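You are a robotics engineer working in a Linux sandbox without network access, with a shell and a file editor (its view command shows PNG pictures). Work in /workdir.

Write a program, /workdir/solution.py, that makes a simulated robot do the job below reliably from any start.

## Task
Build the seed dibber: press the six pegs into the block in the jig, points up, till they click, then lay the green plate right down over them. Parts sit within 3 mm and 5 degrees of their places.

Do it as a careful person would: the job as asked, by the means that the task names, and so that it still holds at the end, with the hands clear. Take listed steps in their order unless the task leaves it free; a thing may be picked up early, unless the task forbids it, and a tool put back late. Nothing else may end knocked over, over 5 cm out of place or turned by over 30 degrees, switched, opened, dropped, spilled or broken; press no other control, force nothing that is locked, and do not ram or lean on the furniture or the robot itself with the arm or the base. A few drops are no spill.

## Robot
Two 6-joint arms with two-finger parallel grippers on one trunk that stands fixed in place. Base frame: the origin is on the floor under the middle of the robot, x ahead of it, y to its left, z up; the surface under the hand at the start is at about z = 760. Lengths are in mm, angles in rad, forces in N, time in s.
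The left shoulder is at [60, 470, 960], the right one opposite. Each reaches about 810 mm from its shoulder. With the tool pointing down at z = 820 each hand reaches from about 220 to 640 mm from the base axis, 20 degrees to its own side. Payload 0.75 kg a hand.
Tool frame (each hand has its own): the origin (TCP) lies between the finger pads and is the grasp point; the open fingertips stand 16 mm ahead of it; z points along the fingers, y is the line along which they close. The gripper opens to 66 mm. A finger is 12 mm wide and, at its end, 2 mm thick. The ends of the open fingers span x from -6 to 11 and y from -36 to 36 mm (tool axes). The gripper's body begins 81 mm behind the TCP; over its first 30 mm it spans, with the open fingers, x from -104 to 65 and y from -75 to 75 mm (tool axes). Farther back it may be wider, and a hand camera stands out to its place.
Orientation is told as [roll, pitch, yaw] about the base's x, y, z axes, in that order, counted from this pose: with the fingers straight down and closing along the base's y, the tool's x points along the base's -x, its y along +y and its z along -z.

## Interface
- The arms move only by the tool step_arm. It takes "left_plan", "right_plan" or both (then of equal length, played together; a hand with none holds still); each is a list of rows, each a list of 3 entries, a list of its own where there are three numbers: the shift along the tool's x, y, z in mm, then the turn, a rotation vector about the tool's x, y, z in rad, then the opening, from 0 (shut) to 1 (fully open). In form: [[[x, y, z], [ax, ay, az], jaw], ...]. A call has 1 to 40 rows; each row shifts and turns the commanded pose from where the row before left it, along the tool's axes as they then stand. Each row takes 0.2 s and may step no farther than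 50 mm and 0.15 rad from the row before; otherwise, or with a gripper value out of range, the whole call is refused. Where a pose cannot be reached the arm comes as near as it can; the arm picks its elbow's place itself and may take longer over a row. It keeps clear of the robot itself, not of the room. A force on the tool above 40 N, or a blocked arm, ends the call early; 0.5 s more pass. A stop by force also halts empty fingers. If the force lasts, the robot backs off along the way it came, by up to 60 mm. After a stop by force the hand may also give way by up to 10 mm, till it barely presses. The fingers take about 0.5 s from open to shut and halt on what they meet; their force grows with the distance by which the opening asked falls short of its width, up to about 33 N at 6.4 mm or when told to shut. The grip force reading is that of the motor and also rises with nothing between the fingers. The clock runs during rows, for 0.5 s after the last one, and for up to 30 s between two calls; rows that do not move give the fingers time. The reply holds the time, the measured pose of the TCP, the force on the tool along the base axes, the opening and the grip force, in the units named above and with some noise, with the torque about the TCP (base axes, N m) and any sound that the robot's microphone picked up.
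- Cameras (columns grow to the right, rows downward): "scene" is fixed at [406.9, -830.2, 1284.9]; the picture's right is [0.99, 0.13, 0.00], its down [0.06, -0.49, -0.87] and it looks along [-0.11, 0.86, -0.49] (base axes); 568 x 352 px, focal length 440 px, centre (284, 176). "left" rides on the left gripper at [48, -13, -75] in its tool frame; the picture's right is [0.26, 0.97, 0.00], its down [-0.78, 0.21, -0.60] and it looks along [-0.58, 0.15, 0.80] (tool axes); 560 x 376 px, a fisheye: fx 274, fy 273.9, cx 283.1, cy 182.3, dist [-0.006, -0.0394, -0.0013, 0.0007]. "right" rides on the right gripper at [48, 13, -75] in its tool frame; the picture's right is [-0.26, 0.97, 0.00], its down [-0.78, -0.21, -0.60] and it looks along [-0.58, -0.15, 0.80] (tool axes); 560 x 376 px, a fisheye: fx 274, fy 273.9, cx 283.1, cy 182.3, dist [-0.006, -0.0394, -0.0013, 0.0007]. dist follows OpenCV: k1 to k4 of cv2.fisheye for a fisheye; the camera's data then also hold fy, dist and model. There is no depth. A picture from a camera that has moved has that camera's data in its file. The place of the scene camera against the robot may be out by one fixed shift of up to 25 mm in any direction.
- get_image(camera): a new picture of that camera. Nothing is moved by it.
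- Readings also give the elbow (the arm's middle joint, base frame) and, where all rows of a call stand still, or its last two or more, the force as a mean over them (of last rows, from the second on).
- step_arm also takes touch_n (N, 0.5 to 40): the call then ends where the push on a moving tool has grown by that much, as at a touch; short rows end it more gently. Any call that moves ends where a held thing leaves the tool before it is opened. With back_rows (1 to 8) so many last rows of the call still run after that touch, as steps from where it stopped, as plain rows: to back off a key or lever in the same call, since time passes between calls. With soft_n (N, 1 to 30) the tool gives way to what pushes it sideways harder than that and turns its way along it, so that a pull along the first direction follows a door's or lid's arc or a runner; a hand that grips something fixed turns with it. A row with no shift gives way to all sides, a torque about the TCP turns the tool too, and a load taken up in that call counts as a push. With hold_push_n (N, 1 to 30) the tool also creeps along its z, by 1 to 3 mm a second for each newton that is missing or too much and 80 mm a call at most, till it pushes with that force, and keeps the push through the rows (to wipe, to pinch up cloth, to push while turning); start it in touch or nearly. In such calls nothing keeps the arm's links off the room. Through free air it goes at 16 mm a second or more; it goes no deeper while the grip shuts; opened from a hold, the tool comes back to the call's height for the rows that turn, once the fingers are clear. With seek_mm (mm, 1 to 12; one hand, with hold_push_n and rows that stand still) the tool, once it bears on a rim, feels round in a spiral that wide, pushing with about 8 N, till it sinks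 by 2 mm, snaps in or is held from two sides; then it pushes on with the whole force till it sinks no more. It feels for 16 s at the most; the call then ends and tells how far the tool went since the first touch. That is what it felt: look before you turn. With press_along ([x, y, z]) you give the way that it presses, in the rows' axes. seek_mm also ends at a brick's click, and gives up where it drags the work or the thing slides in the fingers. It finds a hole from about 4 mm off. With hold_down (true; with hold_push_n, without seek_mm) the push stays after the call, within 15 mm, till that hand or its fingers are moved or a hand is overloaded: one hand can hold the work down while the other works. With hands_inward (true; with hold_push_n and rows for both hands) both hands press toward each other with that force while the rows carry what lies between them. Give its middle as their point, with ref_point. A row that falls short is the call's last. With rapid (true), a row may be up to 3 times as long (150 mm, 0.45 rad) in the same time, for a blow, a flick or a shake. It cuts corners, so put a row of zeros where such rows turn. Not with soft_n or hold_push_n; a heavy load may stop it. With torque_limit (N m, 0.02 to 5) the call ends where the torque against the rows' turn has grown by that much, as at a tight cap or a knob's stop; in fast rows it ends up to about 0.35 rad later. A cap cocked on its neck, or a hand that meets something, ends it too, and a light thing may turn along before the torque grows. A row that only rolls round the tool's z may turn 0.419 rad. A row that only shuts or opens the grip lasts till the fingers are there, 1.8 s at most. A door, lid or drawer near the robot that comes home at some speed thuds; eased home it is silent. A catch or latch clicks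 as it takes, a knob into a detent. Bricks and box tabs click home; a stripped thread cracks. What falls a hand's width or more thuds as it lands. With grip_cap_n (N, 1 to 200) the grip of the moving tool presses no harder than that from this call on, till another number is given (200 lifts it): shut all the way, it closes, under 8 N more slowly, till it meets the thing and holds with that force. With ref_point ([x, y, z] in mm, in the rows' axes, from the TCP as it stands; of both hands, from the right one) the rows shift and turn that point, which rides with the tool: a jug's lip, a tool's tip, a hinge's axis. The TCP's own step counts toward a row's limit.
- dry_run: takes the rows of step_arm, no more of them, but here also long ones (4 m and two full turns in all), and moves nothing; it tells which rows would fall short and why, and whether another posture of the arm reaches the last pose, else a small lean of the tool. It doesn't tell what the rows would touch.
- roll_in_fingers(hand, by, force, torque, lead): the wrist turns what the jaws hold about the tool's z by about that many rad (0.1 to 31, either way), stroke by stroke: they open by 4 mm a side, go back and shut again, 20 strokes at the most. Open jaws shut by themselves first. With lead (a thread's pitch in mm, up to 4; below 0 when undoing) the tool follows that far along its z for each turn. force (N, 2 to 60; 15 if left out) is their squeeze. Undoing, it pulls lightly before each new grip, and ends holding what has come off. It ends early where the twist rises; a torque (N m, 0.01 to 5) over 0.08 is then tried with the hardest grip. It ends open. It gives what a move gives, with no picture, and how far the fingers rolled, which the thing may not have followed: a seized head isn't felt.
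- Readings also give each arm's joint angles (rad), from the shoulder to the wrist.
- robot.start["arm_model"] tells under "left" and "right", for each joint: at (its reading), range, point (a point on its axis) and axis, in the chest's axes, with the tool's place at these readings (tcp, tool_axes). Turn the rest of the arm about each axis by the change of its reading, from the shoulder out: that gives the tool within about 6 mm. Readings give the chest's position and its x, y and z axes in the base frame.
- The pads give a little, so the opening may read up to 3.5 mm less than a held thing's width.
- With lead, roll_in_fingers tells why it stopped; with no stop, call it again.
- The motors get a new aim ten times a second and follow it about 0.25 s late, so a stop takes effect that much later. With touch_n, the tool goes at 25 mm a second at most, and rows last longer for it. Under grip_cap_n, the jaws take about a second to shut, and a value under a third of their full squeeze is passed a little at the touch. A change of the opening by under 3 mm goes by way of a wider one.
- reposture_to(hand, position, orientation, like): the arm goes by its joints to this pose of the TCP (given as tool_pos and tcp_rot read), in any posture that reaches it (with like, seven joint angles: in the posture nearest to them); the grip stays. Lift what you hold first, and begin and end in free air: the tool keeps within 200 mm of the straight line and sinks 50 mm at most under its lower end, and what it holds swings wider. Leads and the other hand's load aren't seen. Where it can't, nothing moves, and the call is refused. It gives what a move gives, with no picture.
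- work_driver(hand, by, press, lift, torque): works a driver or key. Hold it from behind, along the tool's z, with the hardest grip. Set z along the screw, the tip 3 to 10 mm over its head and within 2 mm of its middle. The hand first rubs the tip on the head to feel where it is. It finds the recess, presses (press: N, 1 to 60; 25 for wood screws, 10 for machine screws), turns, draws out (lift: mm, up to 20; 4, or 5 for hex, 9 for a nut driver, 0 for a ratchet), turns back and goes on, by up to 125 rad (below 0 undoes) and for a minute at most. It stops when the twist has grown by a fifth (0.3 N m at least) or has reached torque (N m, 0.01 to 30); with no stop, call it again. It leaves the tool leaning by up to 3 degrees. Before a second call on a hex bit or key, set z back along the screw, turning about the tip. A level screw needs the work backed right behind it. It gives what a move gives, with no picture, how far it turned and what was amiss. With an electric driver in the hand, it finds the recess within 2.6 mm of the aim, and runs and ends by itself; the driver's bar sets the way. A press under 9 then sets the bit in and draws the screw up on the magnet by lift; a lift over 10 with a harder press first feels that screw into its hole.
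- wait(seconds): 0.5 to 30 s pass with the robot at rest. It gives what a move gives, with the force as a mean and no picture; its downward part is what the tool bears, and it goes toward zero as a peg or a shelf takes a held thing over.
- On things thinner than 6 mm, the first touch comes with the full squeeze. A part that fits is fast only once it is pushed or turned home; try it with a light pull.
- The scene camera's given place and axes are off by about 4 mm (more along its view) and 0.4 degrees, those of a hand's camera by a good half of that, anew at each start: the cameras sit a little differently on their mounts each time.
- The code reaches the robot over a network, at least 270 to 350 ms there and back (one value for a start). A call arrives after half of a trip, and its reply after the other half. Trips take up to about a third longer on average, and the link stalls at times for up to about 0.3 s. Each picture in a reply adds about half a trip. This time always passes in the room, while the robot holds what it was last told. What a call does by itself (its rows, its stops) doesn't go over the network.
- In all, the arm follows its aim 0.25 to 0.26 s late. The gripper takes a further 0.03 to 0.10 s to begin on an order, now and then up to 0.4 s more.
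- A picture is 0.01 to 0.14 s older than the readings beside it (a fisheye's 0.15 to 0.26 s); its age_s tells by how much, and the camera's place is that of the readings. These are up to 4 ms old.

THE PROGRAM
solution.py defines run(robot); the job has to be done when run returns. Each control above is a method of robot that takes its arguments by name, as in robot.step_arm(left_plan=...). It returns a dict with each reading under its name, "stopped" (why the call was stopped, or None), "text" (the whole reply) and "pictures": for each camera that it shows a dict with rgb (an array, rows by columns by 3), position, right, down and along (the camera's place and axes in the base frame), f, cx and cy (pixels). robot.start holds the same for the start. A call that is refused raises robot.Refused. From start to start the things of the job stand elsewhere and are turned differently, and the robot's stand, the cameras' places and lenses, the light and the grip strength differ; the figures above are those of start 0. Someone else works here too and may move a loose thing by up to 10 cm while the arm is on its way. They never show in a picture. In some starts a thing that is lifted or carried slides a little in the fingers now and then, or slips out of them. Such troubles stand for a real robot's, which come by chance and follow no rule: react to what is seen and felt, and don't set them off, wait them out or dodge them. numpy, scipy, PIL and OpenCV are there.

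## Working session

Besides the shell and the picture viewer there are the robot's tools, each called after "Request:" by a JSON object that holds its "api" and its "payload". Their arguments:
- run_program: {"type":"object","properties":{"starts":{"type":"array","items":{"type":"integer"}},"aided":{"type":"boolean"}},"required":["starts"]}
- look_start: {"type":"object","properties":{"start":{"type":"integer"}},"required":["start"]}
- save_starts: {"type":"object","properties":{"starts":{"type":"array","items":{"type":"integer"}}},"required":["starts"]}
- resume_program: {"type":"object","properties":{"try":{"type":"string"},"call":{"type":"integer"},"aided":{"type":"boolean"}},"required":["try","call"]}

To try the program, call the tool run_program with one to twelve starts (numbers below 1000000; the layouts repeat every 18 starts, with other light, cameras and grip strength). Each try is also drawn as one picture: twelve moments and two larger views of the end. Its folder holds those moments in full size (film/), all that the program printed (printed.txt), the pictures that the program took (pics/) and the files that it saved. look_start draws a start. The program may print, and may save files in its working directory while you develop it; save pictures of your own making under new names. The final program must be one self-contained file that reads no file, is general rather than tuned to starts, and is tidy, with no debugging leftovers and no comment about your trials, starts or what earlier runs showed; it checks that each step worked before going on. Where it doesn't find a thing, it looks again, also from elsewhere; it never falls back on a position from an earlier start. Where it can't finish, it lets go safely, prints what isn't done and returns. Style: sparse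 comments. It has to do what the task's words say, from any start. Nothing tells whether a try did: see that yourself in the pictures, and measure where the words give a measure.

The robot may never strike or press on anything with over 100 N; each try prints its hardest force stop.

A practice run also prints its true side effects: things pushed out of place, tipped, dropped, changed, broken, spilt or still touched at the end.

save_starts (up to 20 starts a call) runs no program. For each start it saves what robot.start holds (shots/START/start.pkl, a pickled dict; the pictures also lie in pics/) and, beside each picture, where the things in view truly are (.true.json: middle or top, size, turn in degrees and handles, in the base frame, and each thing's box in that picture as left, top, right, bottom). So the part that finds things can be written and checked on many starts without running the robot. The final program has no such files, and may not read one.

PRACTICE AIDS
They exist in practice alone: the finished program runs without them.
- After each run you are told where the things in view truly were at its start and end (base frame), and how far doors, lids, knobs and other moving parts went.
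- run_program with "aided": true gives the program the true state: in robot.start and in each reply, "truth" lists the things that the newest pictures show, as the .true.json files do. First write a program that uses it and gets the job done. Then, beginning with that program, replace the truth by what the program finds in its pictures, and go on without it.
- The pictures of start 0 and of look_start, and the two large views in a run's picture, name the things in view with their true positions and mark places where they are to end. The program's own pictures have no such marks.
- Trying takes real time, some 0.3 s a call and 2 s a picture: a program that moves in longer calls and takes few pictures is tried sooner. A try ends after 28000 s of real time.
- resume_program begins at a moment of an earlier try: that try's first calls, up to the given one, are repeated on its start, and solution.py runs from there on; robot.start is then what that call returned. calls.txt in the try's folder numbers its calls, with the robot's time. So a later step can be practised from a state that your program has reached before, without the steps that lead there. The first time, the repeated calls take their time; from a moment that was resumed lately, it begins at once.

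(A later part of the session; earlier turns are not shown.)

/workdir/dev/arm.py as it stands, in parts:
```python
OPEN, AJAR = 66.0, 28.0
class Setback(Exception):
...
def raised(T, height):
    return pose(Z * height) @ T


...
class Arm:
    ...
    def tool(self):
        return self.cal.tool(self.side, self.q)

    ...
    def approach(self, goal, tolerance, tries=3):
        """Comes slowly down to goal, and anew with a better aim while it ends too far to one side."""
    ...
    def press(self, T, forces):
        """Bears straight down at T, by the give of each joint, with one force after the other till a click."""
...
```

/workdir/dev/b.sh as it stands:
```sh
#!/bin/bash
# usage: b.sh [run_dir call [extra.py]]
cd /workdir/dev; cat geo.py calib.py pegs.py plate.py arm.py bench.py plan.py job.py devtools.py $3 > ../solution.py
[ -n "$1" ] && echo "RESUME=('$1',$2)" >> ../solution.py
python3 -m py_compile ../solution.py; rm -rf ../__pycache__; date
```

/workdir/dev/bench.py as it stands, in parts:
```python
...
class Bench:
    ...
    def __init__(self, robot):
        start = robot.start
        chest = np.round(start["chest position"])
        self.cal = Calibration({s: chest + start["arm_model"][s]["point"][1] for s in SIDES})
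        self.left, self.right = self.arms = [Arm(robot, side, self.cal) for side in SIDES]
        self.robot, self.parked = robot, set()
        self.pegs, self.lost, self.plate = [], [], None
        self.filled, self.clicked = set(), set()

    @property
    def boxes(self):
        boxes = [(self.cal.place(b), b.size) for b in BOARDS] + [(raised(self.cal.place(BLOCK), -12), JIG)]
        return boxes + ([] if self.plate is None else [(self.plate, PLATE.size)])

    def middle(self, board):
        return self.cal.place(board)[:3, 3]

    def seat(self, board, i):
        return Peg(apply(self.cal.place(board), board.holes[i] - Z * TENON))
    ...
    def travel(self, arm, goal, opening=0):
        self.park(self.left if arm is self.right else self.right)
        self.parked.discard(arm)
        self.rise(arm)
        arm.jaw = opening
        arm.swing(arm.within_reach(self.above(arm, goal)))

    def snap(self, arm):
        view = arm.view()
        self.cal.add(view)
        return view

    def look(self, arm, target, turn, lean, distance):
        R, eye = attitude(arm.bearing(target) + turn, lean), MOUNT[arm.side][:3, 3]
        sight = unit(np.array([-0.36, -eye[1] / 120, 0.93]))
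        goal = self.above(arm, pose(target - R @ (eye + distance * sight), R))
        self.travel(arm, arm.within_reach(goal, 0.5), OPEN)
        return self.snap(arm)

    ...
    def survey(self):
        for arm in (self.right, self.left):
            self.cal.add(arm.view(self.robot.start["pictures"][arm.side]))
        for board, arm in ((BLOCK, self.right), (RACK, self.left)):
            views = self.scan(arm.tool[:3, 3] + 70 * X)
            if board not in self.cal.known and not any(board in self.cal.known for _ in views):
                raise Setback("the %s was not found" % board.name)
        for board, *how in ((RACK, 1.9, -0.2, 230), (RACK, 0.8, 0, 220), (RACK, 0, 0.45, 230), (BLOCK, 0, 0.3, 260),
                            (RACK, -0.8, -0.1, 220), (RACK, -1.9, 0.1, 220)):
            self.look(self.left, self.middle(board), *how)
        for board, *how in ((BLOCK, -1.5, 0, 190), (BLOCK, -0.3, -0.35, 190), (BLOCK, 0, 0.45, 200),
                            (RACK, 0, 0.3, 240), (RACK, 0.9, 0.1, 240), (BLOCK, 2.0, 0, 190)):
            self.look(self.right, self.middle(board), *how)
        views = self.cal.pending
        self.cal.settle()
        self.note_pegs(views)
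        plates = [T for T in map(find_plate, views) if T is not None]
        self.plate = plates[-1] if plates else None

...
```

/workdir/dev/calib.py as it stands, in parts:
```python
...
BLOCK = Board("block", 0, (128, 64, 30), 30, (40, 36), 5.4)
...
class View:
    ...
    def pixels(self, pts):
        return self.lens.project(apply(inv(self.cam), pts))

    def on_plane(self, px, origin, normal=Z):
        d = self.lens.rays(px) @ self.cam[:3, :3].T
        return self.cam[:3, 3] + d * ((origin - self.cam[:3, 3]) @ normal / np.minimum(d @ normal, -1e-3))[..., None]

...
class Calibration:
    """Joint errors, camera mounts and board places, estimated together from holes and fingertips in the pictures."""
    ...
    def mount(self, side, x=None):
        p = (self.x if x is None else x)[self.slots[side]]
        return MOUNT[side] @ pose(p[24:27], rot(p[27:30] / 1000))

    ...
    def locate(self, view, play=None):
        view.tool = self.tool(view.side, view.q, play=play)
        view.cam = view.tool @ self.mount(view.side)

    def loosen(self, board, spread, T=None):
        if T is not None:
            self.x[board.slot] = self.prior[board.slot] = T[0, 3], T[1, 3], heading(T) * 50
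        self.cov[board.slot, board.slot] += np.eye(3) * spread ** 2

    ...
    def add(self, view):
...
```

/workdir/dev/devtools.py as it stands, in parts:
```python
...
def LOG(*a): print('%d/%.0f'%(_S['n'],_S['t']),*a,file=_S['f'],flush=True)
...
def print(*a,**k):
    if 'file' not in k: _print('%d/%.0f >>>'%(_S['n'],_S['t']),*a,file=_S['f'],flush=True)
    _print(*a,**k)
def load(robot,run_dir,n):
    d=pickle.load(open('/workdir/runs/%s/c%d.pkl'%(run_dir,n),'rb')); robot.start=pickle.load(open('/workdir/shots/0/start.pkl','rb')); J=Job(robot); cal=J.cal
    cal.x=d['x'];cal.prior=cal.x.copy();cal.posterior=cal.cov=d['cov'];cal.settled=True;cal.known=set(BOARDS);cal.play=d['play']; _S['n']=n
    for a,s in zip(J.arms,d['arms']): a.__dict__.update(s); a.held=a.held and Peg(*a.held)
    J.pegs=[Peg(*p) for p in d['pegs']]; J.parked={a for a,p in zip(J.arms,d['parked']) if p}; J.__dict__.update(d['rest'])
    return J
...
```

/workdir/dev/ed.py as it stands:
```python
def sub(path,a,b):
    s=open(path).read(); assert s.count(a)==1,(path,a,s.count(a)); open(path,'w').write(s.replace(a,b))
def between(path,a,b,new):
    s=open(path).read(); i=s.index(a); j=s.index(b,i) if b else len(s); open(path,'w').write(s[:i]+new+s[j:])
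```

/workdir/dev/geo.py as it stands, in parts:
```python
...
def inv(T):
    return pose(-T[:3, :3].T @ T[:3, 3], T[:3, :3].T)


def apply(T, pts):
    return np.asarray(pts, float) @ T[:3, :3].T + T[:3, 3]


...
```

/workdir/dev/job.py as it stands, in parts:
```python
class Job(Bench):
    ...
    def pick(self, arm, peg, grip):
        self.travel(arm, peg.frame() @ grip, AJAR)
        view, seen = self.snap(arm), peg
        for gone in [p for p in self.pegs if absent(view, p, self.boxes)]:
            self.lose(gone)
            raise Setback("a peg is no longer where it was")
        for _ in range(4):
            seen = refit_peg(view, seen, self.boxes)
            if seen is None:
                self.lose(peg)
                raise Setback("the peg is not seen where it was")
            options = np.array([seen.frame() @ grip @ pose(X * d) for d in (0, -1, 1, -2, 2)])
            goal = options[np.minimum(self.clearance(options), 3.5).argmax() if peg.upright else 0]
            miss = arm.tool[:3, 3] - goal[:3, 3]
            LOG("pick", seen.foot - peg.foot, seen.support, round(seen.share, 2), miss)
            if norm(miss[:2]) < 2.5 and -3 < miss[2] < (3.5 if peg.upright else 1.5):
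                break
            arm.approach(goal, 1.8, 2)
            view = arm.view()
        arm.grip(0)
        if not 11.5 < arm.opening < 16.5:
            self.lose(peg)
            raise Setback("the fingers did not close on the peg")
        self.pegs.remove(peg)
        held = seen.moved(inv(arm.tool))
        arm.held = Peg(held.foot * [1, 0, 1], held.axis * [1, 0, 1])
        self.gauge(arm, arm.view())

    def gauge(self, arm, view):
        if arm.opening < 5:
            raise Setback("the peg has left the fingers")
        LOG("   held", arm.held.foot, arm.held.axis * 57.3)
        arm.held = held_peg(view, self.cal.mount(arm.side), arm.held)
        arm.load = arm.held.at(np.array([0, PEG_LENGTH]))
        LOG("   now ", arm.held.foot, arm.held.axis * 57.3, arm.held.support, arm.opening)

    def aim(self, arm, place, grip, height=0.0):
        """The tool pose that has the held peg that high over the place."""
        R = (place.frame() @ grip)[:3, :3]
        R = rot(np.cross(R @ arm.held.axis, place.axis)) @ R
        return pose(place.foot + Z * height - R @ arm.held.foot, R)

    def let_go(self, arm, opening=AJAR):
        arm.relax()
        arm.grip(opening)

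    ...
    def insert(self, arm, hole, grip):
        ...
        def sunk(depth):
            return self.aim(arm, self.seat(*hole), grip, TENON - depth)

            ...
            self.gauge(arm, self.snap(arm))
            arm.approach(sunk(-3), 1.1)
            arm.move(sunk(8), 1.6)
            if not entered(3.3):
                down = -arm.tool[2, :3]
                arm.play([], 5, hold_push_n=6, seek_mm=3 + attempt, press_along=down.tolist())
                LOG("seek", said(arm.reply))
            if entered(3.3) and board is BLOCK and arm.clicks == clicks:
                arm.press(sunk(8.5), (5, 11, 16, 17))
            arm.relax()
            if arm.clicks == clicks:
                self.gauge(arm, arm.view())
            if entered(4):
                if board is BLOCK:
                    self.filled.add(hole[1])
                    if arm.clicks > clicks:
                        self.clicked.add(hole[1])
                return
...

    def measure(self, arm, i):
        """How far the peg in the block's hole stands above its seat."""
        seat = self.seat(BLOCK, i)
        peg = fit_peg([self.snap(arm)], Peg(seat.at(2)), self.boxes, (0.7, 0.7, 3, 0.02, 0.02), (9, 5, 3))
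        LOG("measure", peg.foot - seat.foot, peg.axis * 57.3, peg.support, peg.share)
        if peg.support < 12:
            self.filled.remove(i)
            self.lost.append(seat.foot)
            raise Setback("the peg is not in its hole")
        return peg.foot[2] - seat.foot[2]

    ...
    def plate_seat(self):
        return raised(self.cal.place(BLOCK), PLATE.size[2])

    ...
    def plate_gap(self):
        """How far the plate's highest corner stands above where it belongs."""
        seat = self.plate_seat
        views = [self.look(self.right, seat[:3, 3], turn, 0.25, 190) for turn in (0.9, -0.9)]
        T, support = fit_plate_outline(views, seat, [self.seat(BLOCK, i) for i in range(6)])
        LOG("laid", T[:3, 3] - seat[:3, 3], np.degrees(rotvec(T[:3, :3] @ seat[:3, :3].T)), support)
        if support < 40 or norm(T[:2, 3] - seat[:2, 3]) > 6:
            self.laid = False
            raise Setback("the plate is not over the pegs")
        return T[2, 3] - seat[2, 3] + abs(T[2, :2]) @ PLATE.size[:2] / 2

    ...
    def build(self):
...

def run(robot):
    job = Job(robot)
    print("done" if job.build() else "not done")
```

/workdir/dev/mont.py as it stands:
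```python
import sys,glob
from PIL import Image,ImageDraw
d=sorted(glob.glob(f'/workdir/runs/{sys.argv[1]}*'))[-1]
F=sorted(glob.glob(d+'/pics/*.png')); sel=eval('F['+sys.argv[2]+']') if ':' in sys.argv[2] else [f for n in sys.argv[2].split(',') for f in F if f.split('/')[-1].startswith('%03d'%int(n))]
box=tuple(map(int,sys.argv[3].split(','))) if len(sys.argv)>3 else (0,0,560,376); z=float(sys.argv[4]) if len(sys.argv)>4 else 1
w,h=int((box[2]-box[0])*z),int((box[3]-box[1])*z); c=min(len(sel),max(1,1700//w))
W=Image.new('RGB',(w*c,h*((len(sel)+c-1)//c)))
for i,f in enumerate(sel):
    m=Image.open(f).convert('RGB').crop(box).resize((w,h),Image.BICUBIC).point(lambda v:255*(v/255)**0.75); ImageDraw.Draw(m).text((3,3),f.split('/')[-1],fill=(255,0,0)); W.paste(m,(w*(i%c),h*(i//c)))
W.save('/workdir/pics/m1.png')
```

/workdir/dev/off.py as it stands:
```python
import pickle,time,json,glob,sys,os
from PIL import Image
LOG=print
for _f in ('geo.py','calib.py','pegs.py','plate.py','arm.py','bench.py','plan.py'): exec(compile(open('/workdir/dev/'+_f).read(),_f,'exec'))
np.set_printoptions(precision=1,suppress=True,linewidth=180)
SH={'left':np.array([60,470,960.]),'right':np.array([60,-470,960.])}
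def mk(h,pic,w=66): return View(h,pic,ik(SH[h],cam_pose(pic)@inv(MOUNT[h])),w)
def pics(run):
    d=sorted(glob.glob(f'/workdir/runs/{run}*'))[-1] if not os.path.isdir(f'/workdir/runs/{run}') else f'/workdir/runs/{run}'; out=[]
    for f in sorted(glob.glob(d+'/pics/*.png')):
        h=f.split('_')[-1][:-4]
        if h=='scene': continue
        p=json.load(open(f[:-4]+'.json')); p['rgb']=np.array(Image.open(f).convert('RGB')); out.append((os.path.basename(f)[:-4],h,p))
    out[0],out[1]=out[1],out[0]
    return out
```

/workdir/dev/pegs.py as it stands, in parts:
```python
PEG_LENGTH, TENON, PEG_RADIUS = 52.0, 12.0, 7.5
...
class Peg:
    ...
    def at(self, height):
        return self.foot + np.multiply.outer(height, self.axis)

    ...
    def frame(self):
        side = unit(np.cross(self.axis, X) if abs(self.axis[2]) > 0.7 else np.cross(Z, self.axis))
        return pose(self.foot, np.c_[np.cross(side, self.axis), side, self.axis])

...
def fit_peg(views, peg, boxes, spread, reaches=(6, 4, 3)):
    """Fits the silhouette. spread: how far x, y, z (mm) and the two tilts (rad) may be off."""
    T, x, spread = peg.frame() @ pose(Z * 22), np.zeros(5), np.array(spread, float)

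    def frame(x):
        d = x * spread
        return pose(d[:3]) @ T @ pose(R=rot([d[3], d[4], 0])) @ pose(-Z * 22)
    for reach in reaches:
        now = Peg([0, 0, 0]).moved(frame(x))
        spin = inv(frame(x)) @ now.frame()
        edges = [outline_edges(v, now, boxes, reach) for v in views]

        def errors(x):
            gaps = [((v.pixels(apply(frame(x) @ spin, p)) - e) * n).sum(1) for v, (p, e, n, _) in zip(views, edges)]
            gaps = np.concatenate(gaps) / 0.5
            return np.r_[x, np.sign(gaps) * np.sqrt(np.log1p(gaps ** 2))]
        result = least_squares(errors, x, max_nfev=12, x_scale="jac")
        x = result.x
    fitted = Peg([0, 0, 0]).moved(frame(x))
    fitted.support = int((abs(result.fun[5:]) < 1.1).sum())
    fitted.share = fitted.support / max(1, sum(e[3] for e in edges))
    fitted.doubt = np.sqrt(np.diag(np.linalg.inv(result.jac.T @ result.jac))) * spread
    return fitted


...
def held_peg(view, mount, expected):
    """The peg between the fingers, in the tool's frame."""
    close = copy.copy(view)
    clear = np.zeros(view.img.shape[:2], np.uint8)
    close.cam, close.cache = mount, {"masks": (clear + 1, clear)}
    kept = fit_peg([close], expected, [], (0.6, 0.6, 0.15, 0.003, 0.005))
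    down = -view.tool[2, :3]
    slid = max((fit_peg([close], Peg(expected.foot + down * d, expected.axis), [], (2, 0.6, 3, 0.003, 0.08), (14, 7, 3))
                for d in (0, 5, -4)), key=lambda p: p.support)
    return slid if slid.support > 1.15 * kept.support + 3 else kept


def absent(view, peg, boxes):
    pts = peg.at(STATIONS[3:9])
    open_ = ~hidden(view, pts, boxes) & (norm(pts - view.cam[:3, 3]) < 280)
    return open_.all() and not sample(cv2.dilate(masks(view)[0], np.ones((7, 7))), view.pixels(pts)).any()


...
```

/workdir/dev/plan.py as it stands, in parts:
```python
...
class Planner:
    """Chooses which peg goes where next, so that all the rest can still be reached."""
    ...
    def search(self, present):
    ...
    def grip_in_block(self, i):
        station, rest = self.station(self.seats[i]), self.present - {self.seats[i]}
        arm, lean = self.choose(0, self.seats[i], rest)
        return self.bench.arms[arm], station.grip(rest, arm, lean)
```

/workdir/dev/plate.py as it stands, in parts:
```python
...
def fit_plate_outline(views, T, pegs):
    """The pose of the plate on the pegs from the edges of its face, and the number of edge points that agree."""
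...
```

Request:
{"api": "resume_program", "payload": {"try": "runs/015_start11", "call": 109}}

```text
start 11: the program ran to its end; ended at 421 s after 83 calls; force stops 0; side effects: none; picture: runs/016_start11/film.png
truly, at the start (base frame, mm): depth plate middle [313.0, -223.0, 783.0], turned -103.0 degrees; dibber peg middle [243.0, 92.0, 786.0], turned 72.0 degrees; dibber peg middle [376.0, 120.0, 800.0], turned -79.0 degrees; dibber peg middle [418.0, 128.0, 800.0], turned -79.0 degrees; dibber peg middle [331.0, 14.0, 786.0], turned -96.0 degrees; dibber peg middle [358.0, -24.0, 786.0], turned 30.0 degrees; dibber peg middle [414.0, 17.0, 786.0], turned 84.0 degrees; peg rack middle [380.0, 99.0, 773.0], turned -79.0 degrees; dibber block middle [415.0, -100.0, 778.0], turned -90.0 degrees; ink pad lid middle [555.0, 17.0, 762.0], turned to 180.0 degrees (shut 0.0, open 180.0); mount board card middle [565.0, 140.0, 761.0], turned -87.0 degrees; ink pad middle [555.0, -57.0, 766.0], turned 0.0 degrees; plate rest middle [313.0, -223.0, 769.0], turned -103.0 degrees; rubber stamp middle [550.0, -150.0, 799.0], turned -90.0 degrees; front bottom slat middle [680.0, -60.0, 813.0], turned -90.0 degrees
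truly, at the end (base frame, mm): depth plate middle [416.0, -99.0, 795.0], turned -90.0 degrees; dibber peg middle [398.0, -100.0, 804.0], turned 35.0 degrees; dibber peg middle [397.0, -60.0, 805.0], turned -71.0 degrees; dibber peg middle [433.0, -59.0, 805.0], turned -69.0 degrees; dibber peg middle [434.0, -100.0, 805.0], turned -110.0 degrees; dibber peg middle [433.0, -140.0, 804.0], turned 58.0 degrees; dibber peg middle [397.0, -140.0, 805.0], turned 69.0 degrees; dibber block middle [416.0, -99.0, 778.0], turned -90.0 degrees; plate rest middle [313.0, -223.0, 769.0], turned -103.0 degrees; rubber stamp middle [550.0, -150.0, 799.0], turned -90.0 degrees; peg rack middle [380.0, 100.0, 773.0], turned -79.0 degrees; ink pad middle [555.0, -57.0, 766.0], turned 0.0 degrees; ink pad lid middle [555.0, 17.0, 762.0], turned to 180.0 degrees (shut 0.0, open 180.0); blunt pencil middle [580.0, -278.0, 763.0], turned -86.0 degrees; front bottom slat middle [680.0, -60.0, 813.0], turned -90.0 degrees; mount board card middle [565.0, 140.0, 761.0], turned -87.0 degrees
truly, parts that move: ink pad lid turns from 0 (shut) to 180 (open) degrees: 180 at the start, 180 to 180 on the way, 180 at the end; front left nail slides from 0 (shut) to 20 (open) mm: 0 at the start, 0 to 0 on the way, 0 at the end; front right nail slides from 0 (shut) to 20 (open) mm: 0 at the start, 0 to 0 on the way, 0 at the end
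```

```bash
cd /workdir; cat runs/016*/log.txt | cut -c1-200
```

```text
109/0 --- checkpoint [2, 3, 4, 5] [2, 3, 4, 5]
109/0 plan 3.6 left [424.4 125.  774. ] 0 -> [438.2 -62.1 778. ] ('block', 1) lean 25.0 direct 2.2 1.3 1.0
113/258 pick [ 0.2  0.7 -0. ] 46 0.88 [-7.4 -4.2 47.7]
114/261 approach [-0.1 -2.3  1.5] [-0.2 -0.6  0.3]
115/264 approach [ 1.2  1.6 -1.1] [ 1.3  0.9 -0.2]
116/264 pick [0.8 0.  0. ] 33 0.79 [ 0.4  2.3 -1.6]
118/266    held [10. -0. 32.] [-24.  -0. -52.]
118/266    now  [ 8.4  0.5 31.9] [-24.    0.1 -52. ] 21 13.6
122/273    held [ 8.4  0.5 31.9] [-24.    0.1 -52. ]
122/273    now  [ 9.4  0.2 31.7] [-24.2   0.1 -51.9] 49 13.6
123/276 approach [ 0.5  1.  -2.6] [ 0.6  0.8 -1.3]
124/279 approach [-1.3 -0.7 -0.4] [-0.9 -0.4 -0.7]
125/281 approach [0.5 0.6 2.2] [0.1 0.3 1.3]
126/284 entered [ 0.  -0.8 -3.5] [-5.5, 8.5, 3.6]
126/284 entered [ 0.  -0.8 -3.5] [-5.5, 8.5, 3.6]
127/286 press 5 [-0.3 -0.6  1.2] [-1.5  0.2 -5.2  3.   6.  -5.5] [ 0.2  0.4 -1.5  0.7  3.4 -0.2] [-3.85, 5.69, 7.65] 0 13.7
128/288 press 11 [-0.4 -0.3  0. ] [-0.8  1.3 -3.1  0.2  3.2 -5.8] [ 1.  -0.6  0.7 -0.7  1.7  2.4] [2.85, -3.37, 12.15] 0 13.7
129/289 said ['heard: snap']
129/289 press 16 [-1.3  1.4 -5. ] [-0.4  6.7  1.1  0.2  3.4  3.6] [ 1.4 -1.3  2.3 -0.8  0.1  5.3] [1.31, -2.34, 15.45] 1 13.7
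130/291 entered [ -1.8   1.3 -13.9] [3.2, -4.9, 0.9]
132/293 --- checkpoint [1, 2, 3, 4, 5] [1, 2, 3, 4, 5]
132/293 plan 1.4 left [383.1 117.5 774. ] 0 -> [403.  -62.1 778. ] ('block', 0) lean 20.0 direct 1.4 0.7 0.6
135/298 pick [ 0.3  0.4 -0. ] 47 0.94 [ 0.  -3.9 58.4]
136/302 approach [ 1.2  0.4 -0.5] [ 0.4  0.1 -0.1]
137/302 pick [ 0.8 -0.5  0. ] 34 0.85 [ 0.1  1.2 -1.1]
139/304    held [ 9.2 -0.  32.5] [-19.6  -0.  -53.8]
139/304    now  [ 8.1  0.1 30.5] [-15.5  -0.  -55.2] 23 13.7
143/311    held [ 8.1  0.1 30.5] [-15.5  -0.  -55.2]
143/311    now  [ 9.  -0.1 30.3] [-16.1  -0.  -55. ] 48 13.7
144/314 approach [-0.1  0.2 -0.9] [ 0.3  0.3 -0.4]
145/317 entered [ 1.9 -2.  -2.3] [-5.8, 8.3, 4.3]
146/334 said ['the left tool went since the first touch: [0.8, -0.1, -7.4]']
146/334 seek ['the left tool went since the first touch: [0.8, -0.1, -7.4]']
146/334 entered [  3.2  -2.6 -10.3] [-1.7, -0.2, 4.5]
147/336 press 5 [ 1.5  0.7 -2.7] [  3.6 -10.7  27.   -4.1 -29.6   6.1] [ -0.9   3.9 -10.2   0.2  19.2  -1.2] [3.52, -7.71, 9.92] 1 13.8
148/338 press 11 [ 0.7  2.5 -4.4] [  4.3  -8.7  23.4  -4.6 -15.9   4.4] [ -2.7   9.8 -23.3   2.2  33.   -4.2] [4.23, -9.31, 15.78] 1 13.8
149/340 press 16 [ 0.8  2.5 -4.5] [ 4.  -3.6  6.3 -3.   2.9  4.4] [ -4.9  15.3 -34.3   4.5  39.1  -6.3] [-1.77, 1.41, 19.59] 1 13.8
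150/341 press 17 [ 0.8  2.4 -4.5] [ 3.9 -3.2  5.3 -3.   3.6  4.3] [ -6.9  17.2 -37.5   6.   37.6  -8.5] [-3.14, 3.3, 20.97] 1 13.8
152/343    held [ 9.  -0.1 30.3] [-16.1  -0.  -55. ]
152/343    now  [ 7.3  0.1 26.5] [-13.4  -0.  -55.7] 16 13.8
152/343 entered [ 0.6  1.7 -9.5] [1.7, -7.7, 9.2]
154/346 --- checkpoint [0, 1, 2, 3, 4, 5] [1, 2, 3, 4, 5]
158/357 measure [0.5 0.  0.2] [-0.6  3.2 57.2] 46 1.0
159/360 approach [-3.1  0.2 -0.9] [-1.2  0.  -0.3]
160/363 approach [-0.1 -0.1 -0.8] [-0.4 -0.1 -0.6]
162/366 said ['heard: snap']
162/366 press 8 [-0.3 -0.3 -2. ] [-0.2  0.7  1.6  0.6 -0.9  3.7] [ 0.4  0.5 -1.  -0.6  0.8 -3.5] [-2.66, -3.42, 9.91] 5 12.3
164/369 --- checkpoint [0, 1, 2, 3, 4, 5] [0, 1, 2, 3, 4, 5]
167/374 plate grip right [0.  9.5 3.1 0. ] -9.357180362285956
169/377 plate [ 316.2 -223.9  788.1] [   0.1   -0.3 -104.2]
170/380 approach [ 1.1 -0.1 -1.9] [ 0.4 -0.1 -0.8]
171/380 plate [ 316.  -223.7  788.2] [  -0.1   -0.2 -104.2]
172/383 approach [ 0.7 -0.7 -0.5] [ 0.7 -0.7 -0.2]
173/385 --- checkpoint [0, 1, 2, 3, 4, 5] [0, 1, 2, 3, 4, 5]
176/390 held plate [2.6 0.  5.6] [ 4.3 -0.2 11. ] 58.0
177/393 approach [-1.6 -1.4 -2.3] [-0.8 -0.6 -1. ]
178/395 approach [0.8 0.8 2.4] [0.2 0.3 1.2]
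179/395 held plate [ 4.3 -0.2 11. ] [ 4.3 -0.2 11. ] 58.0
180/398 approach [ 0.5 -0.2  0.2] [ 0.5 -0.2  0.2]
181/398 held plate [ 4.3 -0.2 11. ] [ 4.3 -0.2 11. ] 58.0
182/402 lowered [ 0.6 -0.3  1.6]
183/404 lowered [ 0.5 -0.1 -0.3]
184/406 lowered [0.9 0.4 2.4]
185/408 press 4 [0.9 0.4 0.4] [-0.6  0.3 -2.2 -0.1 -1.3  0.5] [ 0.6 -1.   1.8 -0.7  0.   0.4] [-2.17, -1.72, 10.9] 5 57.8
187/411 --- checkpoint [0, 1, 2, 3, 4, 5] [0, 1, 2, 3, 4, 5]
192/420 laid [-0.6 -0.1 -0.1] [ 0.8 -0.9 -0.4] 89
```

```bash
cd /workdir/dev; cat t7.py; ls ../runs/016_start11/pics | grep png | tr '\n' ' '; ls ../runs/016_start11/; head -30 ../runs/016_start11/calls.txt; python3 mont.py 016_start11 0:12 140,20,460,280 1.3
```

```text
exec(open('off.py').read())
d=pickle.load(open('../runs/010_start11/s2.pkl','rb')); cal=Calibration(SH); cal.x=d['x']; cal.known=set(BOARDS)
h0=Peg(*d['held']); tiles=[]
P=pics('010')[-6:-1]+pics('014')[-6:-1]
for n,h,p in P:
    v=mk(h,p); cal.locate(v); masks(v); v.cam=cal.mount(h)
    f=fit_peg([v],h0,[],(3,1,3,.01,.1)); print(n,f.at(24),f.foot,f.axis*57.3,f.support,f.share)
    pts,e,o,k=outline_edges(v,f,[],3)
    im=(255*(v.img/255)**.7).astype(np.uint8); z=6; x0,y0=255,100
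    im=cv2.resize(im[y0:y0+120,x0:x0+56],None,fx=z,fy=z,interpolation=cv2.INTER_CUBIC)
    for _,px in hulls(v,h0): cv2.polylines(im,[((px-[x0,y0]+.5)*z).astype(np.int32)],True,(0,255,255),1)
    for q in e: cv2.circle(im,tuple(((q-[x0,y0]+.5)*z).astype(int).tolist()),2,(255,0,0),-1)
    tiles.append(im)
Image.fromarray(np.vstack([np.hstack(tiles[:5]),np.hstack(tiles[5:])])).save('../pics/m2.png')
141_left.png 144_left.png 146_left.png 151_left.png 165_left.png 168_left.png 170_left.png 174_left.png 184_left.png 191_right.png 201_right.png 203_right.png 205_right.png 210_right.png 214_right.png 216_right.png 225_right.png 228_right.png c109.pkl
c132.pkl
c154.pkl
c164.pkl
c173.pkl
c187.pkl
calls.txt
film
film.png
log.txt
pics
printed.txt
solution.py
1 3.7 s step_arm
2 7.1 s step_arm
3 7.4 s get_image
4 11.7 s step_arm
5 12.0 s get_image
6 14.8 s step_arm
7 15.1 s get_image
8 18.2 s step_arm
9 18.5 s get_image
10 21.2 s step_arm
11 21.5 s get_image
12 25.1 s step_arm
13 25.4 s get_image
14 32.9 s step_arm
15 36.9 s step_arm
16 37.2 s get_image
17 40.9 s step_arm
18 41.1 s get_image
19 46.2 s step_arm
20 46.4 s get_image
21 50.6 s step_arm
22 50.9 s get_image
23 54.2 s step_arm
24 54.5 s get_image
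25 57.8 s step_arm
26 58.1 s get_image
27 69.5 s step_arm
28 69.8 s get_image
29 73.7 s step_arm
30 73.9 s get_image
```

View /workdir/pics/m1.png

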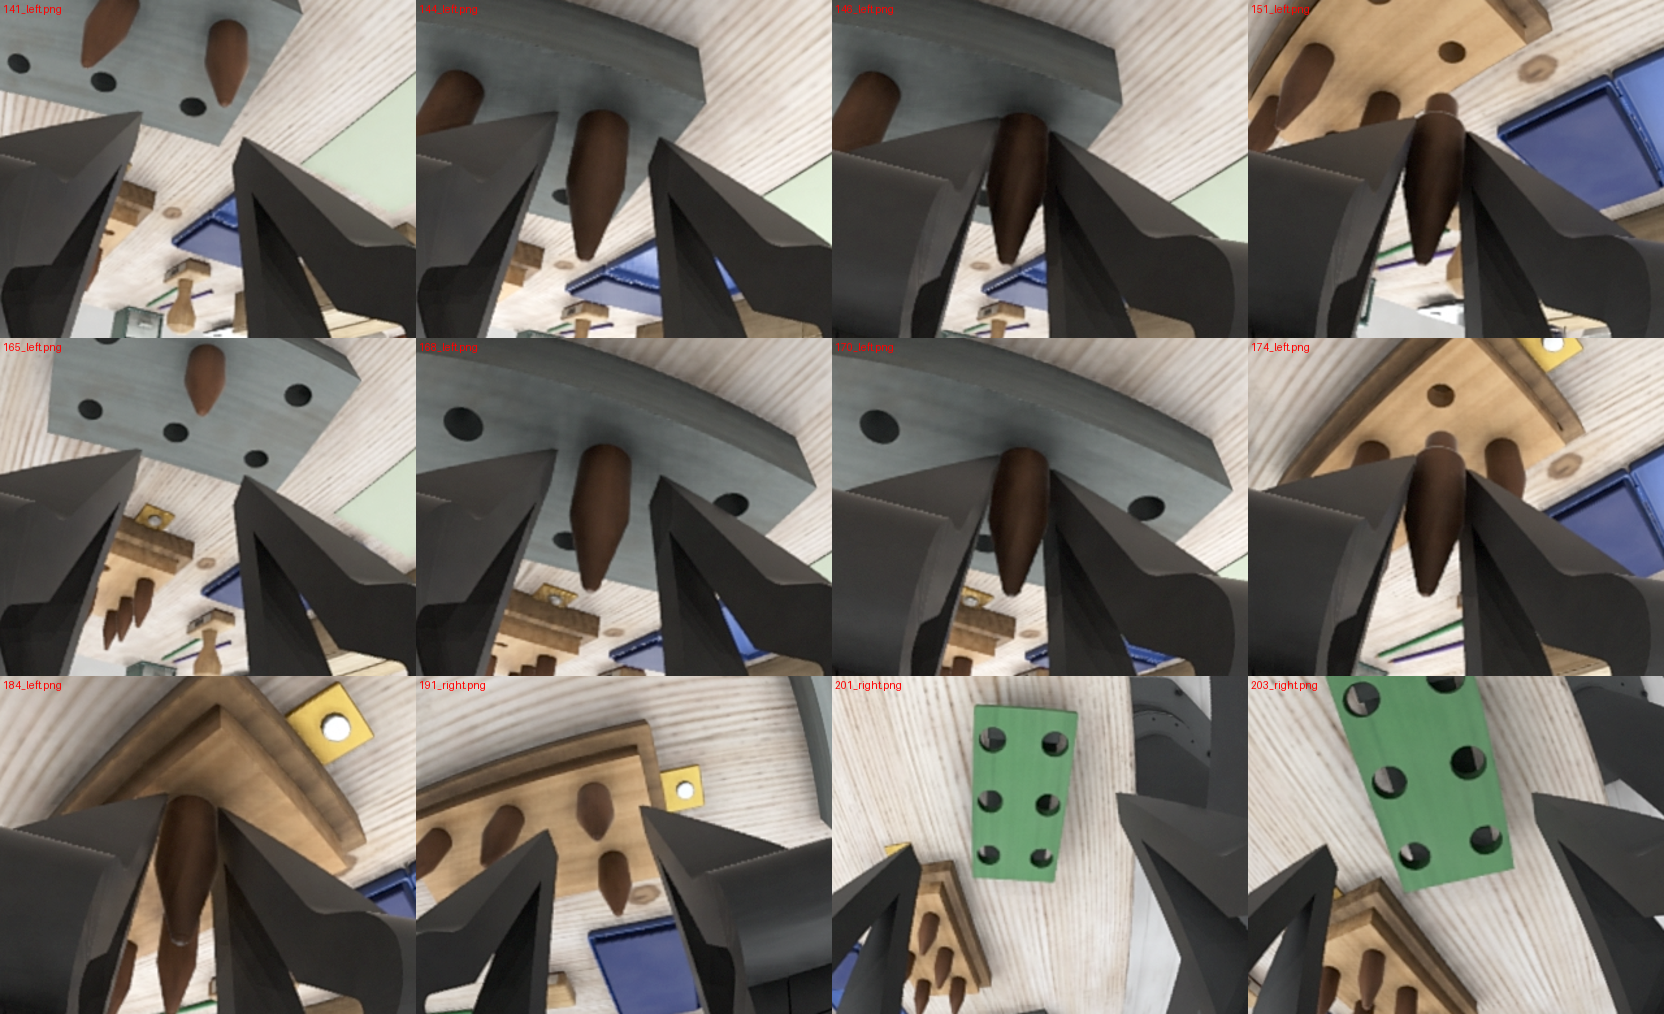

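```bash
cd /workdir/dev; cat > t11.py <<'EOF'
exec(open('off.py').read())
def nums(s): return [np.array(m.split(),float) for m in re.findall(r'\[([^\]]*)\]',s)]
for run in sys.argv[1:]:
    D='/workdir/runs/'+run
    cks=sorted(glob.glob(D+'/c*.pkl'),key=lambda f:int(f.split('/c')[-1][:-4]))
    cal=Calibration(SH); cal.x=pickle.load(open(cks[-1],'rb'))['x']
    calls=[int(l.split()[0]) for l in open(D+'/calls.txt') if 'get_image' in l]
    F=sorted(glob.glob(D+'/pics/*.png')); F=[f for f in F if '/000_' not in f]; m=dict(zip(calls[::-1],F[::-1]))
    last=None
    for l in open(D+'/log.txt'):
        if ' plan ' in l: last=None; print(l.strip()[:110])
        if ' entered' in l: ent=l.strip()
        if 'checkpoint' in l and last: print('      ',ent)
        if '    held' in l:
            n=int(l.split('/')[0]); f=m[n]; h=f.split('_')[-1][:-4]
            p=json.load(open(f[:-4]+'.json')); p['rgb']=np.array(Image.open(f).convert('RGB')); v=mk(h,p); cal.locate(v)
            if last is None: last=Peg(*nums(l)[:2])
            close=copy.copy(v); clear=np.zeros(v.img.shape[:2],np.uint8); close.cam,close.cache=cal.mount(h),{"masks":(clear+1,clear)}
            out=[]
            for sp in ((3,1,.01,.003,.001),(3,1,5,.003,.001),(3,1,5,.003,.1)):
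                g=fit_peg([close],last,[],sp,(9,5,3)); out.append('%s %.1f s%d'%(g.at(25)-last.at(25),(g.axis-last.axis)[0]*57.3,g.support))
            print('  ',n,' | '.join(out))
EOF
export OMP_NUM_THREADS=1; python3 t11.py 015_start4 015_start1 015_start11 016_start11
```

```text
26/58 plan 7.3 right [348.5 -58.3 760. ] 0 -> [ 445.1 -240.   778. ] ('block', 1) lean 0.0 direct 0.0 0.0 0.0
   32 [ 0.4 -0.2 -0. ] -0.0 s24 | [ 0.7 -0.3 -1.3] -0.0 s23 | [ 0.6 -0.3 -1. ] -0.3 s22
   36 [ 0.4 -0.2  0. ] 0.0 s37 | [ 0.1 -0.2  0.7] 0.0 s37 | [ 0.4 -0.1  0.2] 0.4 s37
       42/97 entered [ -1.6   0.4 -12.6] [-2.0, -2.0, 2.2]
44/100 plan 7.5 right [326.    7.9 760. ] 0 -> [ 481.9 -160.5  778. ] ('block', 4) lean 0.0 direct 0.0 0.0 0.0
   51 [ 0.1 -0.2  0. ] 0.0 s29 | [ 0.1 -0.2  0. ] 0.0 s30 | [ 0.3 -0.1 -0.4] 0.3 s29
   55 [-0.1 -0.3 -0. ] 0.0 s33 | [-0.  -0.3 -0. ] 0.0 s33 | [ 0.3 -0.1 -0.5] 0.6 s34
       61/134 entered [ -1.   -0.8 -12.6] [1.0, 1.0, 0.9]
63/137 plan 7.6 right [507.5 -65.6 760. ] 0 -> [ 445.6 -159.6  778. ] ('block', 5) lean 15.0 direct 0.8 0.4 0.
   70 [ 0.1 -0.2 -0. ] 0.0 s47 | [ 0.1 -0.2  0. ] 0.0 s47 | [ 0.3 -0.1 -0.2] 0.4 s48
   74 [ 0.1 -0.2  0. ] 0.0 s48 | [ 0.  -0.2  0.1] 0.0 s49 | [ 0.1 -0.1 -0.1] 0.3 s47
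       79/168 entered [ -1.6  -1.6 -12.9] [-1.5, -0.6, -1.0]
81/171 plan 7.0 right [436.4 -73.  760. ] 0 -> [ 445.  -199.8  778. ] ('block', 3) lean 0.0 direct 0.0 0.0 0.0
   89 [-0.5 -0.3  0. ] 0.0 s9 | [-0.9 -0.5  1. ] 0.0 s11 | [ 0.4 -0.  -1.3] 1.4 s10
   93 [-0.6 -0.3  0. ] 0.0 s33 | [-0.6 -0.3 -0. ] 0.0 s34 | [-0.2 -0.1 -0.7] 0.5 s31
       98/203 entered [ -0.5  -0.4 -12.7] [-0.4, 0.1, 1.0]
100/206 plan 7.1 right [437.7  87.1 760. ] 0 -> [ 480.9 -200.4  778. ] ('block', 2) lean 30.0 direct 3.3 1.4 1
   107 [ 0.3 -0.2 -0. ] -0.0 s54 | [ 0.6 -0.2 -0.8] 0.0 s61 | [ 1.  -0.1 -1.3] 1.1 s60
   111 [ 0.4 -0.2 -0. ] -0.0 s43 | [ 0.6 -0.2 -0.5] 0.0 s47 | [ 1.1 -0.1 -1.2] 1.3 s49
       116/238 entered [ -0.5  -0.6 -12.3] [-1.4, -0.4, 0.7]
118/241 plan 3.9 right [476.6  74.8 760. ] 0 -> [ 480.6 -240.2  778. ] ('block', 0) lean 30.0 direct 3.9 1.9 2
   125 [-0.4 -0.2 -0. ] 0.0 s62 | [-0.3 -0.2 -0.3] 0.0 s60 | [ 0.1 -0.1 -0.7] 1.0 s61
   129 [-0.3 -0.2 -0. ] 0.0 s40 | [-0.2 -0.2 -0.2] 0.0 s39 | [ 0.2 -0.1 -0.6] 1.0 s41
       134/274 entered [  0.5   0.  -12.2] [-2.7, -0.2, 2.2]
26/61 plan 19.3 right [325.4 -24.1 760. ] 0 -> [ 430.7 -101.6  778. ] ('block', 3) lean 0.0 direct 0.0 0.0 0.0
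   32 [-0.  -0.3 -0. ] -0.0 s30 | [ 0.4 -0.1 -0.9] 0.0 s31 | [ 1.7  0.3 -2.9] 1.6 s33
   36 [-0.1 -0.2 -0. ] -0.0 s29 | [ 0.3 -0.1 -1. ] 0.0 s30 | [ 1.4  0.2 -2.3] 1.6 s33
       43/106 entered [ -1.5  -1.7 -13.8] [2.8, 3.5, 3.5]
45/108 plan 19.7 right [267.8  53.1 760. ] 0 -> [ 430.5 -141.6  778. ] ('block', 5) lean 0.0 direct 0.1 0.1 0.
   53 [-0.3 -0.2  0. ] 0.0 s26 | [-0.4 -0.2  0.1] 0.0 s27 | [ 1.2  0.3 -2.6] 1.7 s29
   57 [-0.5 -0.2 -0. ] -0.0 s33 | [-0.2 -0.2 -0.7] 0.0 s33 | [ 0.2 -0.1 -1.2] 0.5 s34
       64/153 entered [ -1.4  -1.5 -13.3] [2.7, 2.4, 1.5]
66/156 plan 20.0 right [364.4  41.5 774. ] 0 -> [ 394.6 -101.2  778. ] ('block', 2) lean 10.0 direct 0.3 0.2 0
   73 [-0.6  0.1 -0. ] 0.0 s16 | [ 1.6  0.5 -2.3] -0.0 s17 | [ 2.2  0.6 -3. ] 0.3 s18
   77 [-0.5 -0.1 -0. ] -0.0 s41 | [-0.2 -0.  -0.7] -0.0 s40 | [-0.9 -0.2  0.5] -1.1 s42
       83/204 entered [  2.2   1.8 -12.7] [-1.0, -1.8, -1.1]
85/206 plan 20.0 left [471.1  48.  760. ] 0 -> [431.6 -60.8 778. ] ('block', 1) lean 20.0 direct 1.7 0.6 1.1
   97 [-0.5  0.3 -0. ] -0.0 s39 | [-0.2  0.1 -0.9] 0.0 s45 | [-0.1  0.1 -1. ] 0.1 s45
   101 [-0.5  0.2 -0. ] -0.0 s48 | [-0.2  0.1 -0.9] 0.0 s49 | [ 0.1  0.1 -1.2] 0.6 s49
   107 [-1.5  0.3 -0. ] 0.0 s8 | [ 2.2 -0.2 -5.5] 0.0 s17 | [-0.5  0.  -4.6] 7.7 s23
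       107/251 entered [-0.1  0.1 -8.3] [5.8, -7.5, 3.8]
26/58 plan 3.9 right [336.   12.4 760. ] 0 -> [ 436.3 -103.5  778. ] ('block', 3) lean 0.0 direct 0.0 0.0 0.0
   32 [ 1.4 -0.2 -0. ] -0.0 s35 | [ 1.9 -0.1 -0.9] 0.0 s37 | [ 2.1 -0.  -1.2] 0.3 s38
   36 [ 1.4 -0.3 -0. ] -0.0 s36 | [ 1.6 -0.2 -0.5] 0.0 s36 | [ 2.2 -0.  -1.6] 0.7 s33
       42/110 entered [  0.9   0.1 -13.2] [2.7, 3.6, 0.9]
44/113 plan 4.0 right [362.4 -26.1 760. ] 0 -> [ 436.3 -142.7  778. ] ('block', 5) lean 0.0 direct 0.0 0.0 0.0
   55 [ 0.5 -0.1 -0. ] -0.0 s25 | [ 0.4 -0.1  0.2] 0.0 s27 | [ 0.8 -0.  -0.5] 0.3 s28
   59 [ 0.4 -0.2 -0. ] -0.0 s32 | [ 0.9 -0.1 -1.2] 0.0 s36 | [ 1.5  0.  -2. ] 0.8 s36
       64/150 entered [ -0.1  -1.9 -14.6] [0.5, -0.7, 2.4]
66/152 plan 4.0 right [249.2  92.  760. ] 0 -> [ 401.6 -101.2  778. ] ('block', 2) lean 10.0 direct 0.3 0.2 0.
   75 [ 2.4 -0.3 -0. ] -0.0 s35 | [ 3.  -0.  -1.3] -0.0 s42 | [ 1.9 -0.3  0. ] -1.9 s44
   79 [ 3.8 -0.1  0. ] 0.0 s37 | [ 3.6 -0.1  0.5] -0.0 s38 | [ 3.5 -0.1  0.6] -0.2 s38
       86/206 entered [ -0.5  -2.  -14.9] [0.5, 2.0, 10.0]
88/209 plan 3.8 right [419.   13.9 760. ] 0 -> [ 401.2 -141.3  778. ] ('block', 4) lean 10.0 direct 0.3 0.2 0.
   96 [ 1.8 -0.2 -0. ] -0.0 s49 | [ 2.  -0.1 -0.7] 0.0 s46 | [ 2.3 -0.1 -1. ] 0.5 s48
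   100 [ 1.7 -0.2  0. ] 0.0 s30 | [ 1.4 -0.2  0.7] -0.0 s31 | [ 1.1 -0.3  1.1] -0.4 s30
       107/245 entered [ -1.7  -2.6 -13.2] [0.4, 0.2, -1.1]
109/248 plan 3.6 left [424.4 125.  774. ] 0 -> [438.2 -62.1 778. ] ('block', 1) lean 25.0 direct 2.2 1.3 1.0
   120 [-2.2  0.6 -0. ] 0.0 s18 | [-0.5  0.2 -1.5] 0.0 s21 | [ 3.1 -0.6 -4.8] 1.9 s20
   124 [-0.9  0.2 -0. ] -0.0 s47 | [-0.5  0.2 -1.3] 0.0 s51 | [ 0.   0.1 -1.8] 1.2 s53
   130 [-8.8  1.7 -0. ] 0.0 s21 | [-0.9  0.1 -6.6] 0.0 s20 | [-2.2  0.  -6.1] 6.4 s25
       130/287 entered [-1.2  0.8 -8.8] [4.2, -4.7, 4.6]
109/0 plan 3.6 left [424.4 125.  774. ] 0 -> [438.2 -62.1 778. ] ('block', 1) lean 25.0 direct 2.2 1.3 1.0
   118 [-2.   0.6 -0. ] 0.0 s21 | [ 0.9  0.  -2.5] 0.0 s20 | [ 0.5 -0.2 -2.7] 4.8 s21
   122 [-0.8  0.2 -0. ] -0.0 s45 | [-0.4  0.2 -1.2] 0.0 s53 | [ 0.3  0.1 -1.9] 1.6 s54
       130/291 entered [ -1.8   1.3 -13.9] [3.2, -4.9, 0.9]
132/293 plan 1.4 left [383.1 117.5 774. ] 0 -> [403.  -62.1 778. ] ('block', 0) lean 20.0 direct 1.4 0.7 0.6
   139 [-1.3  0.8 -0. ] 0.0 s16 | [ 2.2  0.  -2.9] 0.0 s20 | [ 1.2  0.  -2.9] 3.8 s23
   143 [-0.5  0.3 -0. ] -0.0 s43 | [-0.2  0.3 -0.9] 0.0 s49 | [ 0.9 -0.  -2.2] 2.3 s48
   152 [-2.4  0.4 -0. ] 0.0 s11 | [ 1.9  0.1 -7.2] 0.0 s14 | [ 0.5  0.1 -6.6] 6.5 s16
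       152/343 entered [ 0.6  1.7 -9.5] [1.7, -7.7, 9.2]
       152/343 entered [ 0.6  1.7 -9.5] [1.7, -7.7, 9.2]
       152/343 entered [ 0.6  1.7 -9.5] [1.7, -7.7, 9.2]
       152/343 entered [ 0.6  1.7 -9.5] [1.7, -7.7, 9.2]
```

```bash
cd /workdir/dev; python3 - <<'EOF'
exec(open('ed.py').read())
between('pegs.py','    kept = fit_peg([close]','def absent(','''
    def best(turn):
        fits = {slide: fit_peg([close], Peg(expected.foot - view.tool[2, :3] * slide, expected.axis), [],
                               (2, 0.6, 1.5, 0.003, turn), (12, 6, 3)) for slide in (0, 5, -5)}
        return fits[max(fits, key=lambda slide: fits[slide].support - 0.7 * abs(slide))]
    straight, turned = best(0.004), best(0.08)
    peg = turned if turned.support > 1.3 * straight.support + 4 else straight
    LOG("   held", expected.foot, "->", peg.foot - expected.foot, (peg.axis - expected.axis) * 57.3, straight.support, turned.support)
    return peg if peg.support >= 10 else expected


''')
sub('pegs.py','''    fitted.doubt = np.sqrt(np.diag(np.linalg.inv(result.jac.T @ result.jac))) * spread
''','')
between('job.py','        arm.held = Peg(held.foot * [1, 0, 1]','    def aim(','''        arm.held = Peg(held.foot * [1, 0, 1], held.axis * [1, 0, 1])
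        arm.load = arm.held.at(np.array([-5, PEG_LENGTH]))

    def gauge(self, arm, view):
        if arm.opening < 5:
            raise Setback("the peg has left the fingers")
        arm.held = held_peg(view, self.cal.mount(arm.side), arm.held)

''')
sub('job.py','''                arm.press(sunk(8.5), (5, 11, 16, 17))
''','''                found = Peg(np.r_[apply(arm.tool, arm.held.foot)[:2], board.top - 8.5])
                arm.press(self.aim(arm, found, grip), (6, 12, 16, 17))
''')
between('job.py','    def measure(self, arm, i):','    @property\n    def plate_seat','''    def peg_in_block(self, i, views):
        seat = self.seat(BLOCK, i)
        peg = fit_peg(views, Peg(seat.at(2)), self.boxes, (1.5, 1.5, 3, 0.02, 0.02), (9, 5, 3))
        LOG("measure", i, peg.foot - seat.foot, peg.axis * 57.3, peg.support, peg.share)
        if peg.support < 12 or peg.share < 0.3:
            self.filled.remove(i)
            self.lost.append(seat.foot)
            raise Setback("the peg is not in its hole")
        return peg

    def press_home(self, i):
        """Takes the peg by its cone, where the fingers can't slide, and presses till it clicks."""
        arm, grip = Planner(self).grip_in_block(i)
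        clicks = arm.clicks
        self.travel(arm, self.seat(BLOCK, i).frame() @ grip, AJAR)
        self.cal.loosen(BLOCK, 1.0)
        view = self.snap(arm)
        foot = view.on_plane(view.pixels(self.peg_in_block(i, [view]).at(TENON)), Z * (BLOCK.top + 3))
        goal = raised(Peg(foot).frame() @ grip, 5)
        arm.approach(goal, 1.3)
        arm.grip(0)
        if arm.opening > 5:
            arm.press(goal, (8, 14, 18, 22, 26))
        self.let_go(arm)
        if arm.clicks == clicks and self.peg_in_block(i, self.block_views()).at(TENON)[2] > BLOCK.top + 1.5:
            raise Setback("the peg did not click")
        self.clicked.add(i)

    def block_views(self):
        return [self.look(self.right, self.plate_seat[:3, 3], turn, 0.25, 190) for turn in (1.0, -1.0)]

''')
sub('job.py','''        views = [self.look(self.right, seat[:3, 3], turn, 0.25, 190) for turn in (0.9, -0.9)]
        T, support = fit_plate_outline(views, seat,''','''        views = self.block_views()
        LOG("pegs", [round(fit_peg(views, Peg(self.seat(BLOCK, i).at(2)), self.boxes, (1.5, 1.5, 3, 0.02, 0.02), (9, 5, 3)).foot[2] - 778, 1) for i in range(6)])
        T, support = fit_plate_outline(views, seat,''')
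sub('bench.py','''        for arm in (self.right, self.left):
            self.cal.add(arm.view(self.robot.start["pictures"][arm.side]))
''','')
sub('bench.py','''        self.robot, self.parked = robot, set()
        self.pegs, self.lost, self.plate = [], [], None
        self.filled, self.clicked = set(), set()
''','''        self.pegs, self.lost, self.plate = [], [], None
        self.parked, self.filled, self.clicked = set(), set(), set()
        for arm in (self.right, self.left):
            self.cal.add(arm.view(start["pictures"][arm.side]))
''')
between('job.py','def run(robot):',None,'''def run(robot):
    job = Job(robot)
    print("done" if job.build() else "not done")
''')
EOF
cat > rs.py <<'EOF'
import sys,glob,re
for d in sorted(glob.glob(f'/workdir/runs/{sys.argv[1]}_*'),key=lambda d:int(d.split('start')[1])):
    L=open(d+'/log.txt').read().split('\n'); c=lambda k:sum(k in l for l in L); n=int(d.split('start')[1])
    print('==',d.split('/')[-1],'lay',n%18,L[-2].split()[0] if len(L)>1 else '','found',c(' found '),'plans',c(' plan '),'seeks',c(' seek '),'cone',c(' measure '),'appr',c(' approach '))
    for l in L:
        if '>>>' in l and 'done' != l.split()[-1] or 'not done' in l or (len(sys.argv)>2 and re.search(sys.argv[2],l)): print('    ',l[:200])
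EOF
./b.sh
```

```text
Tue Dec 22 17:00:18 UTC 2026
```

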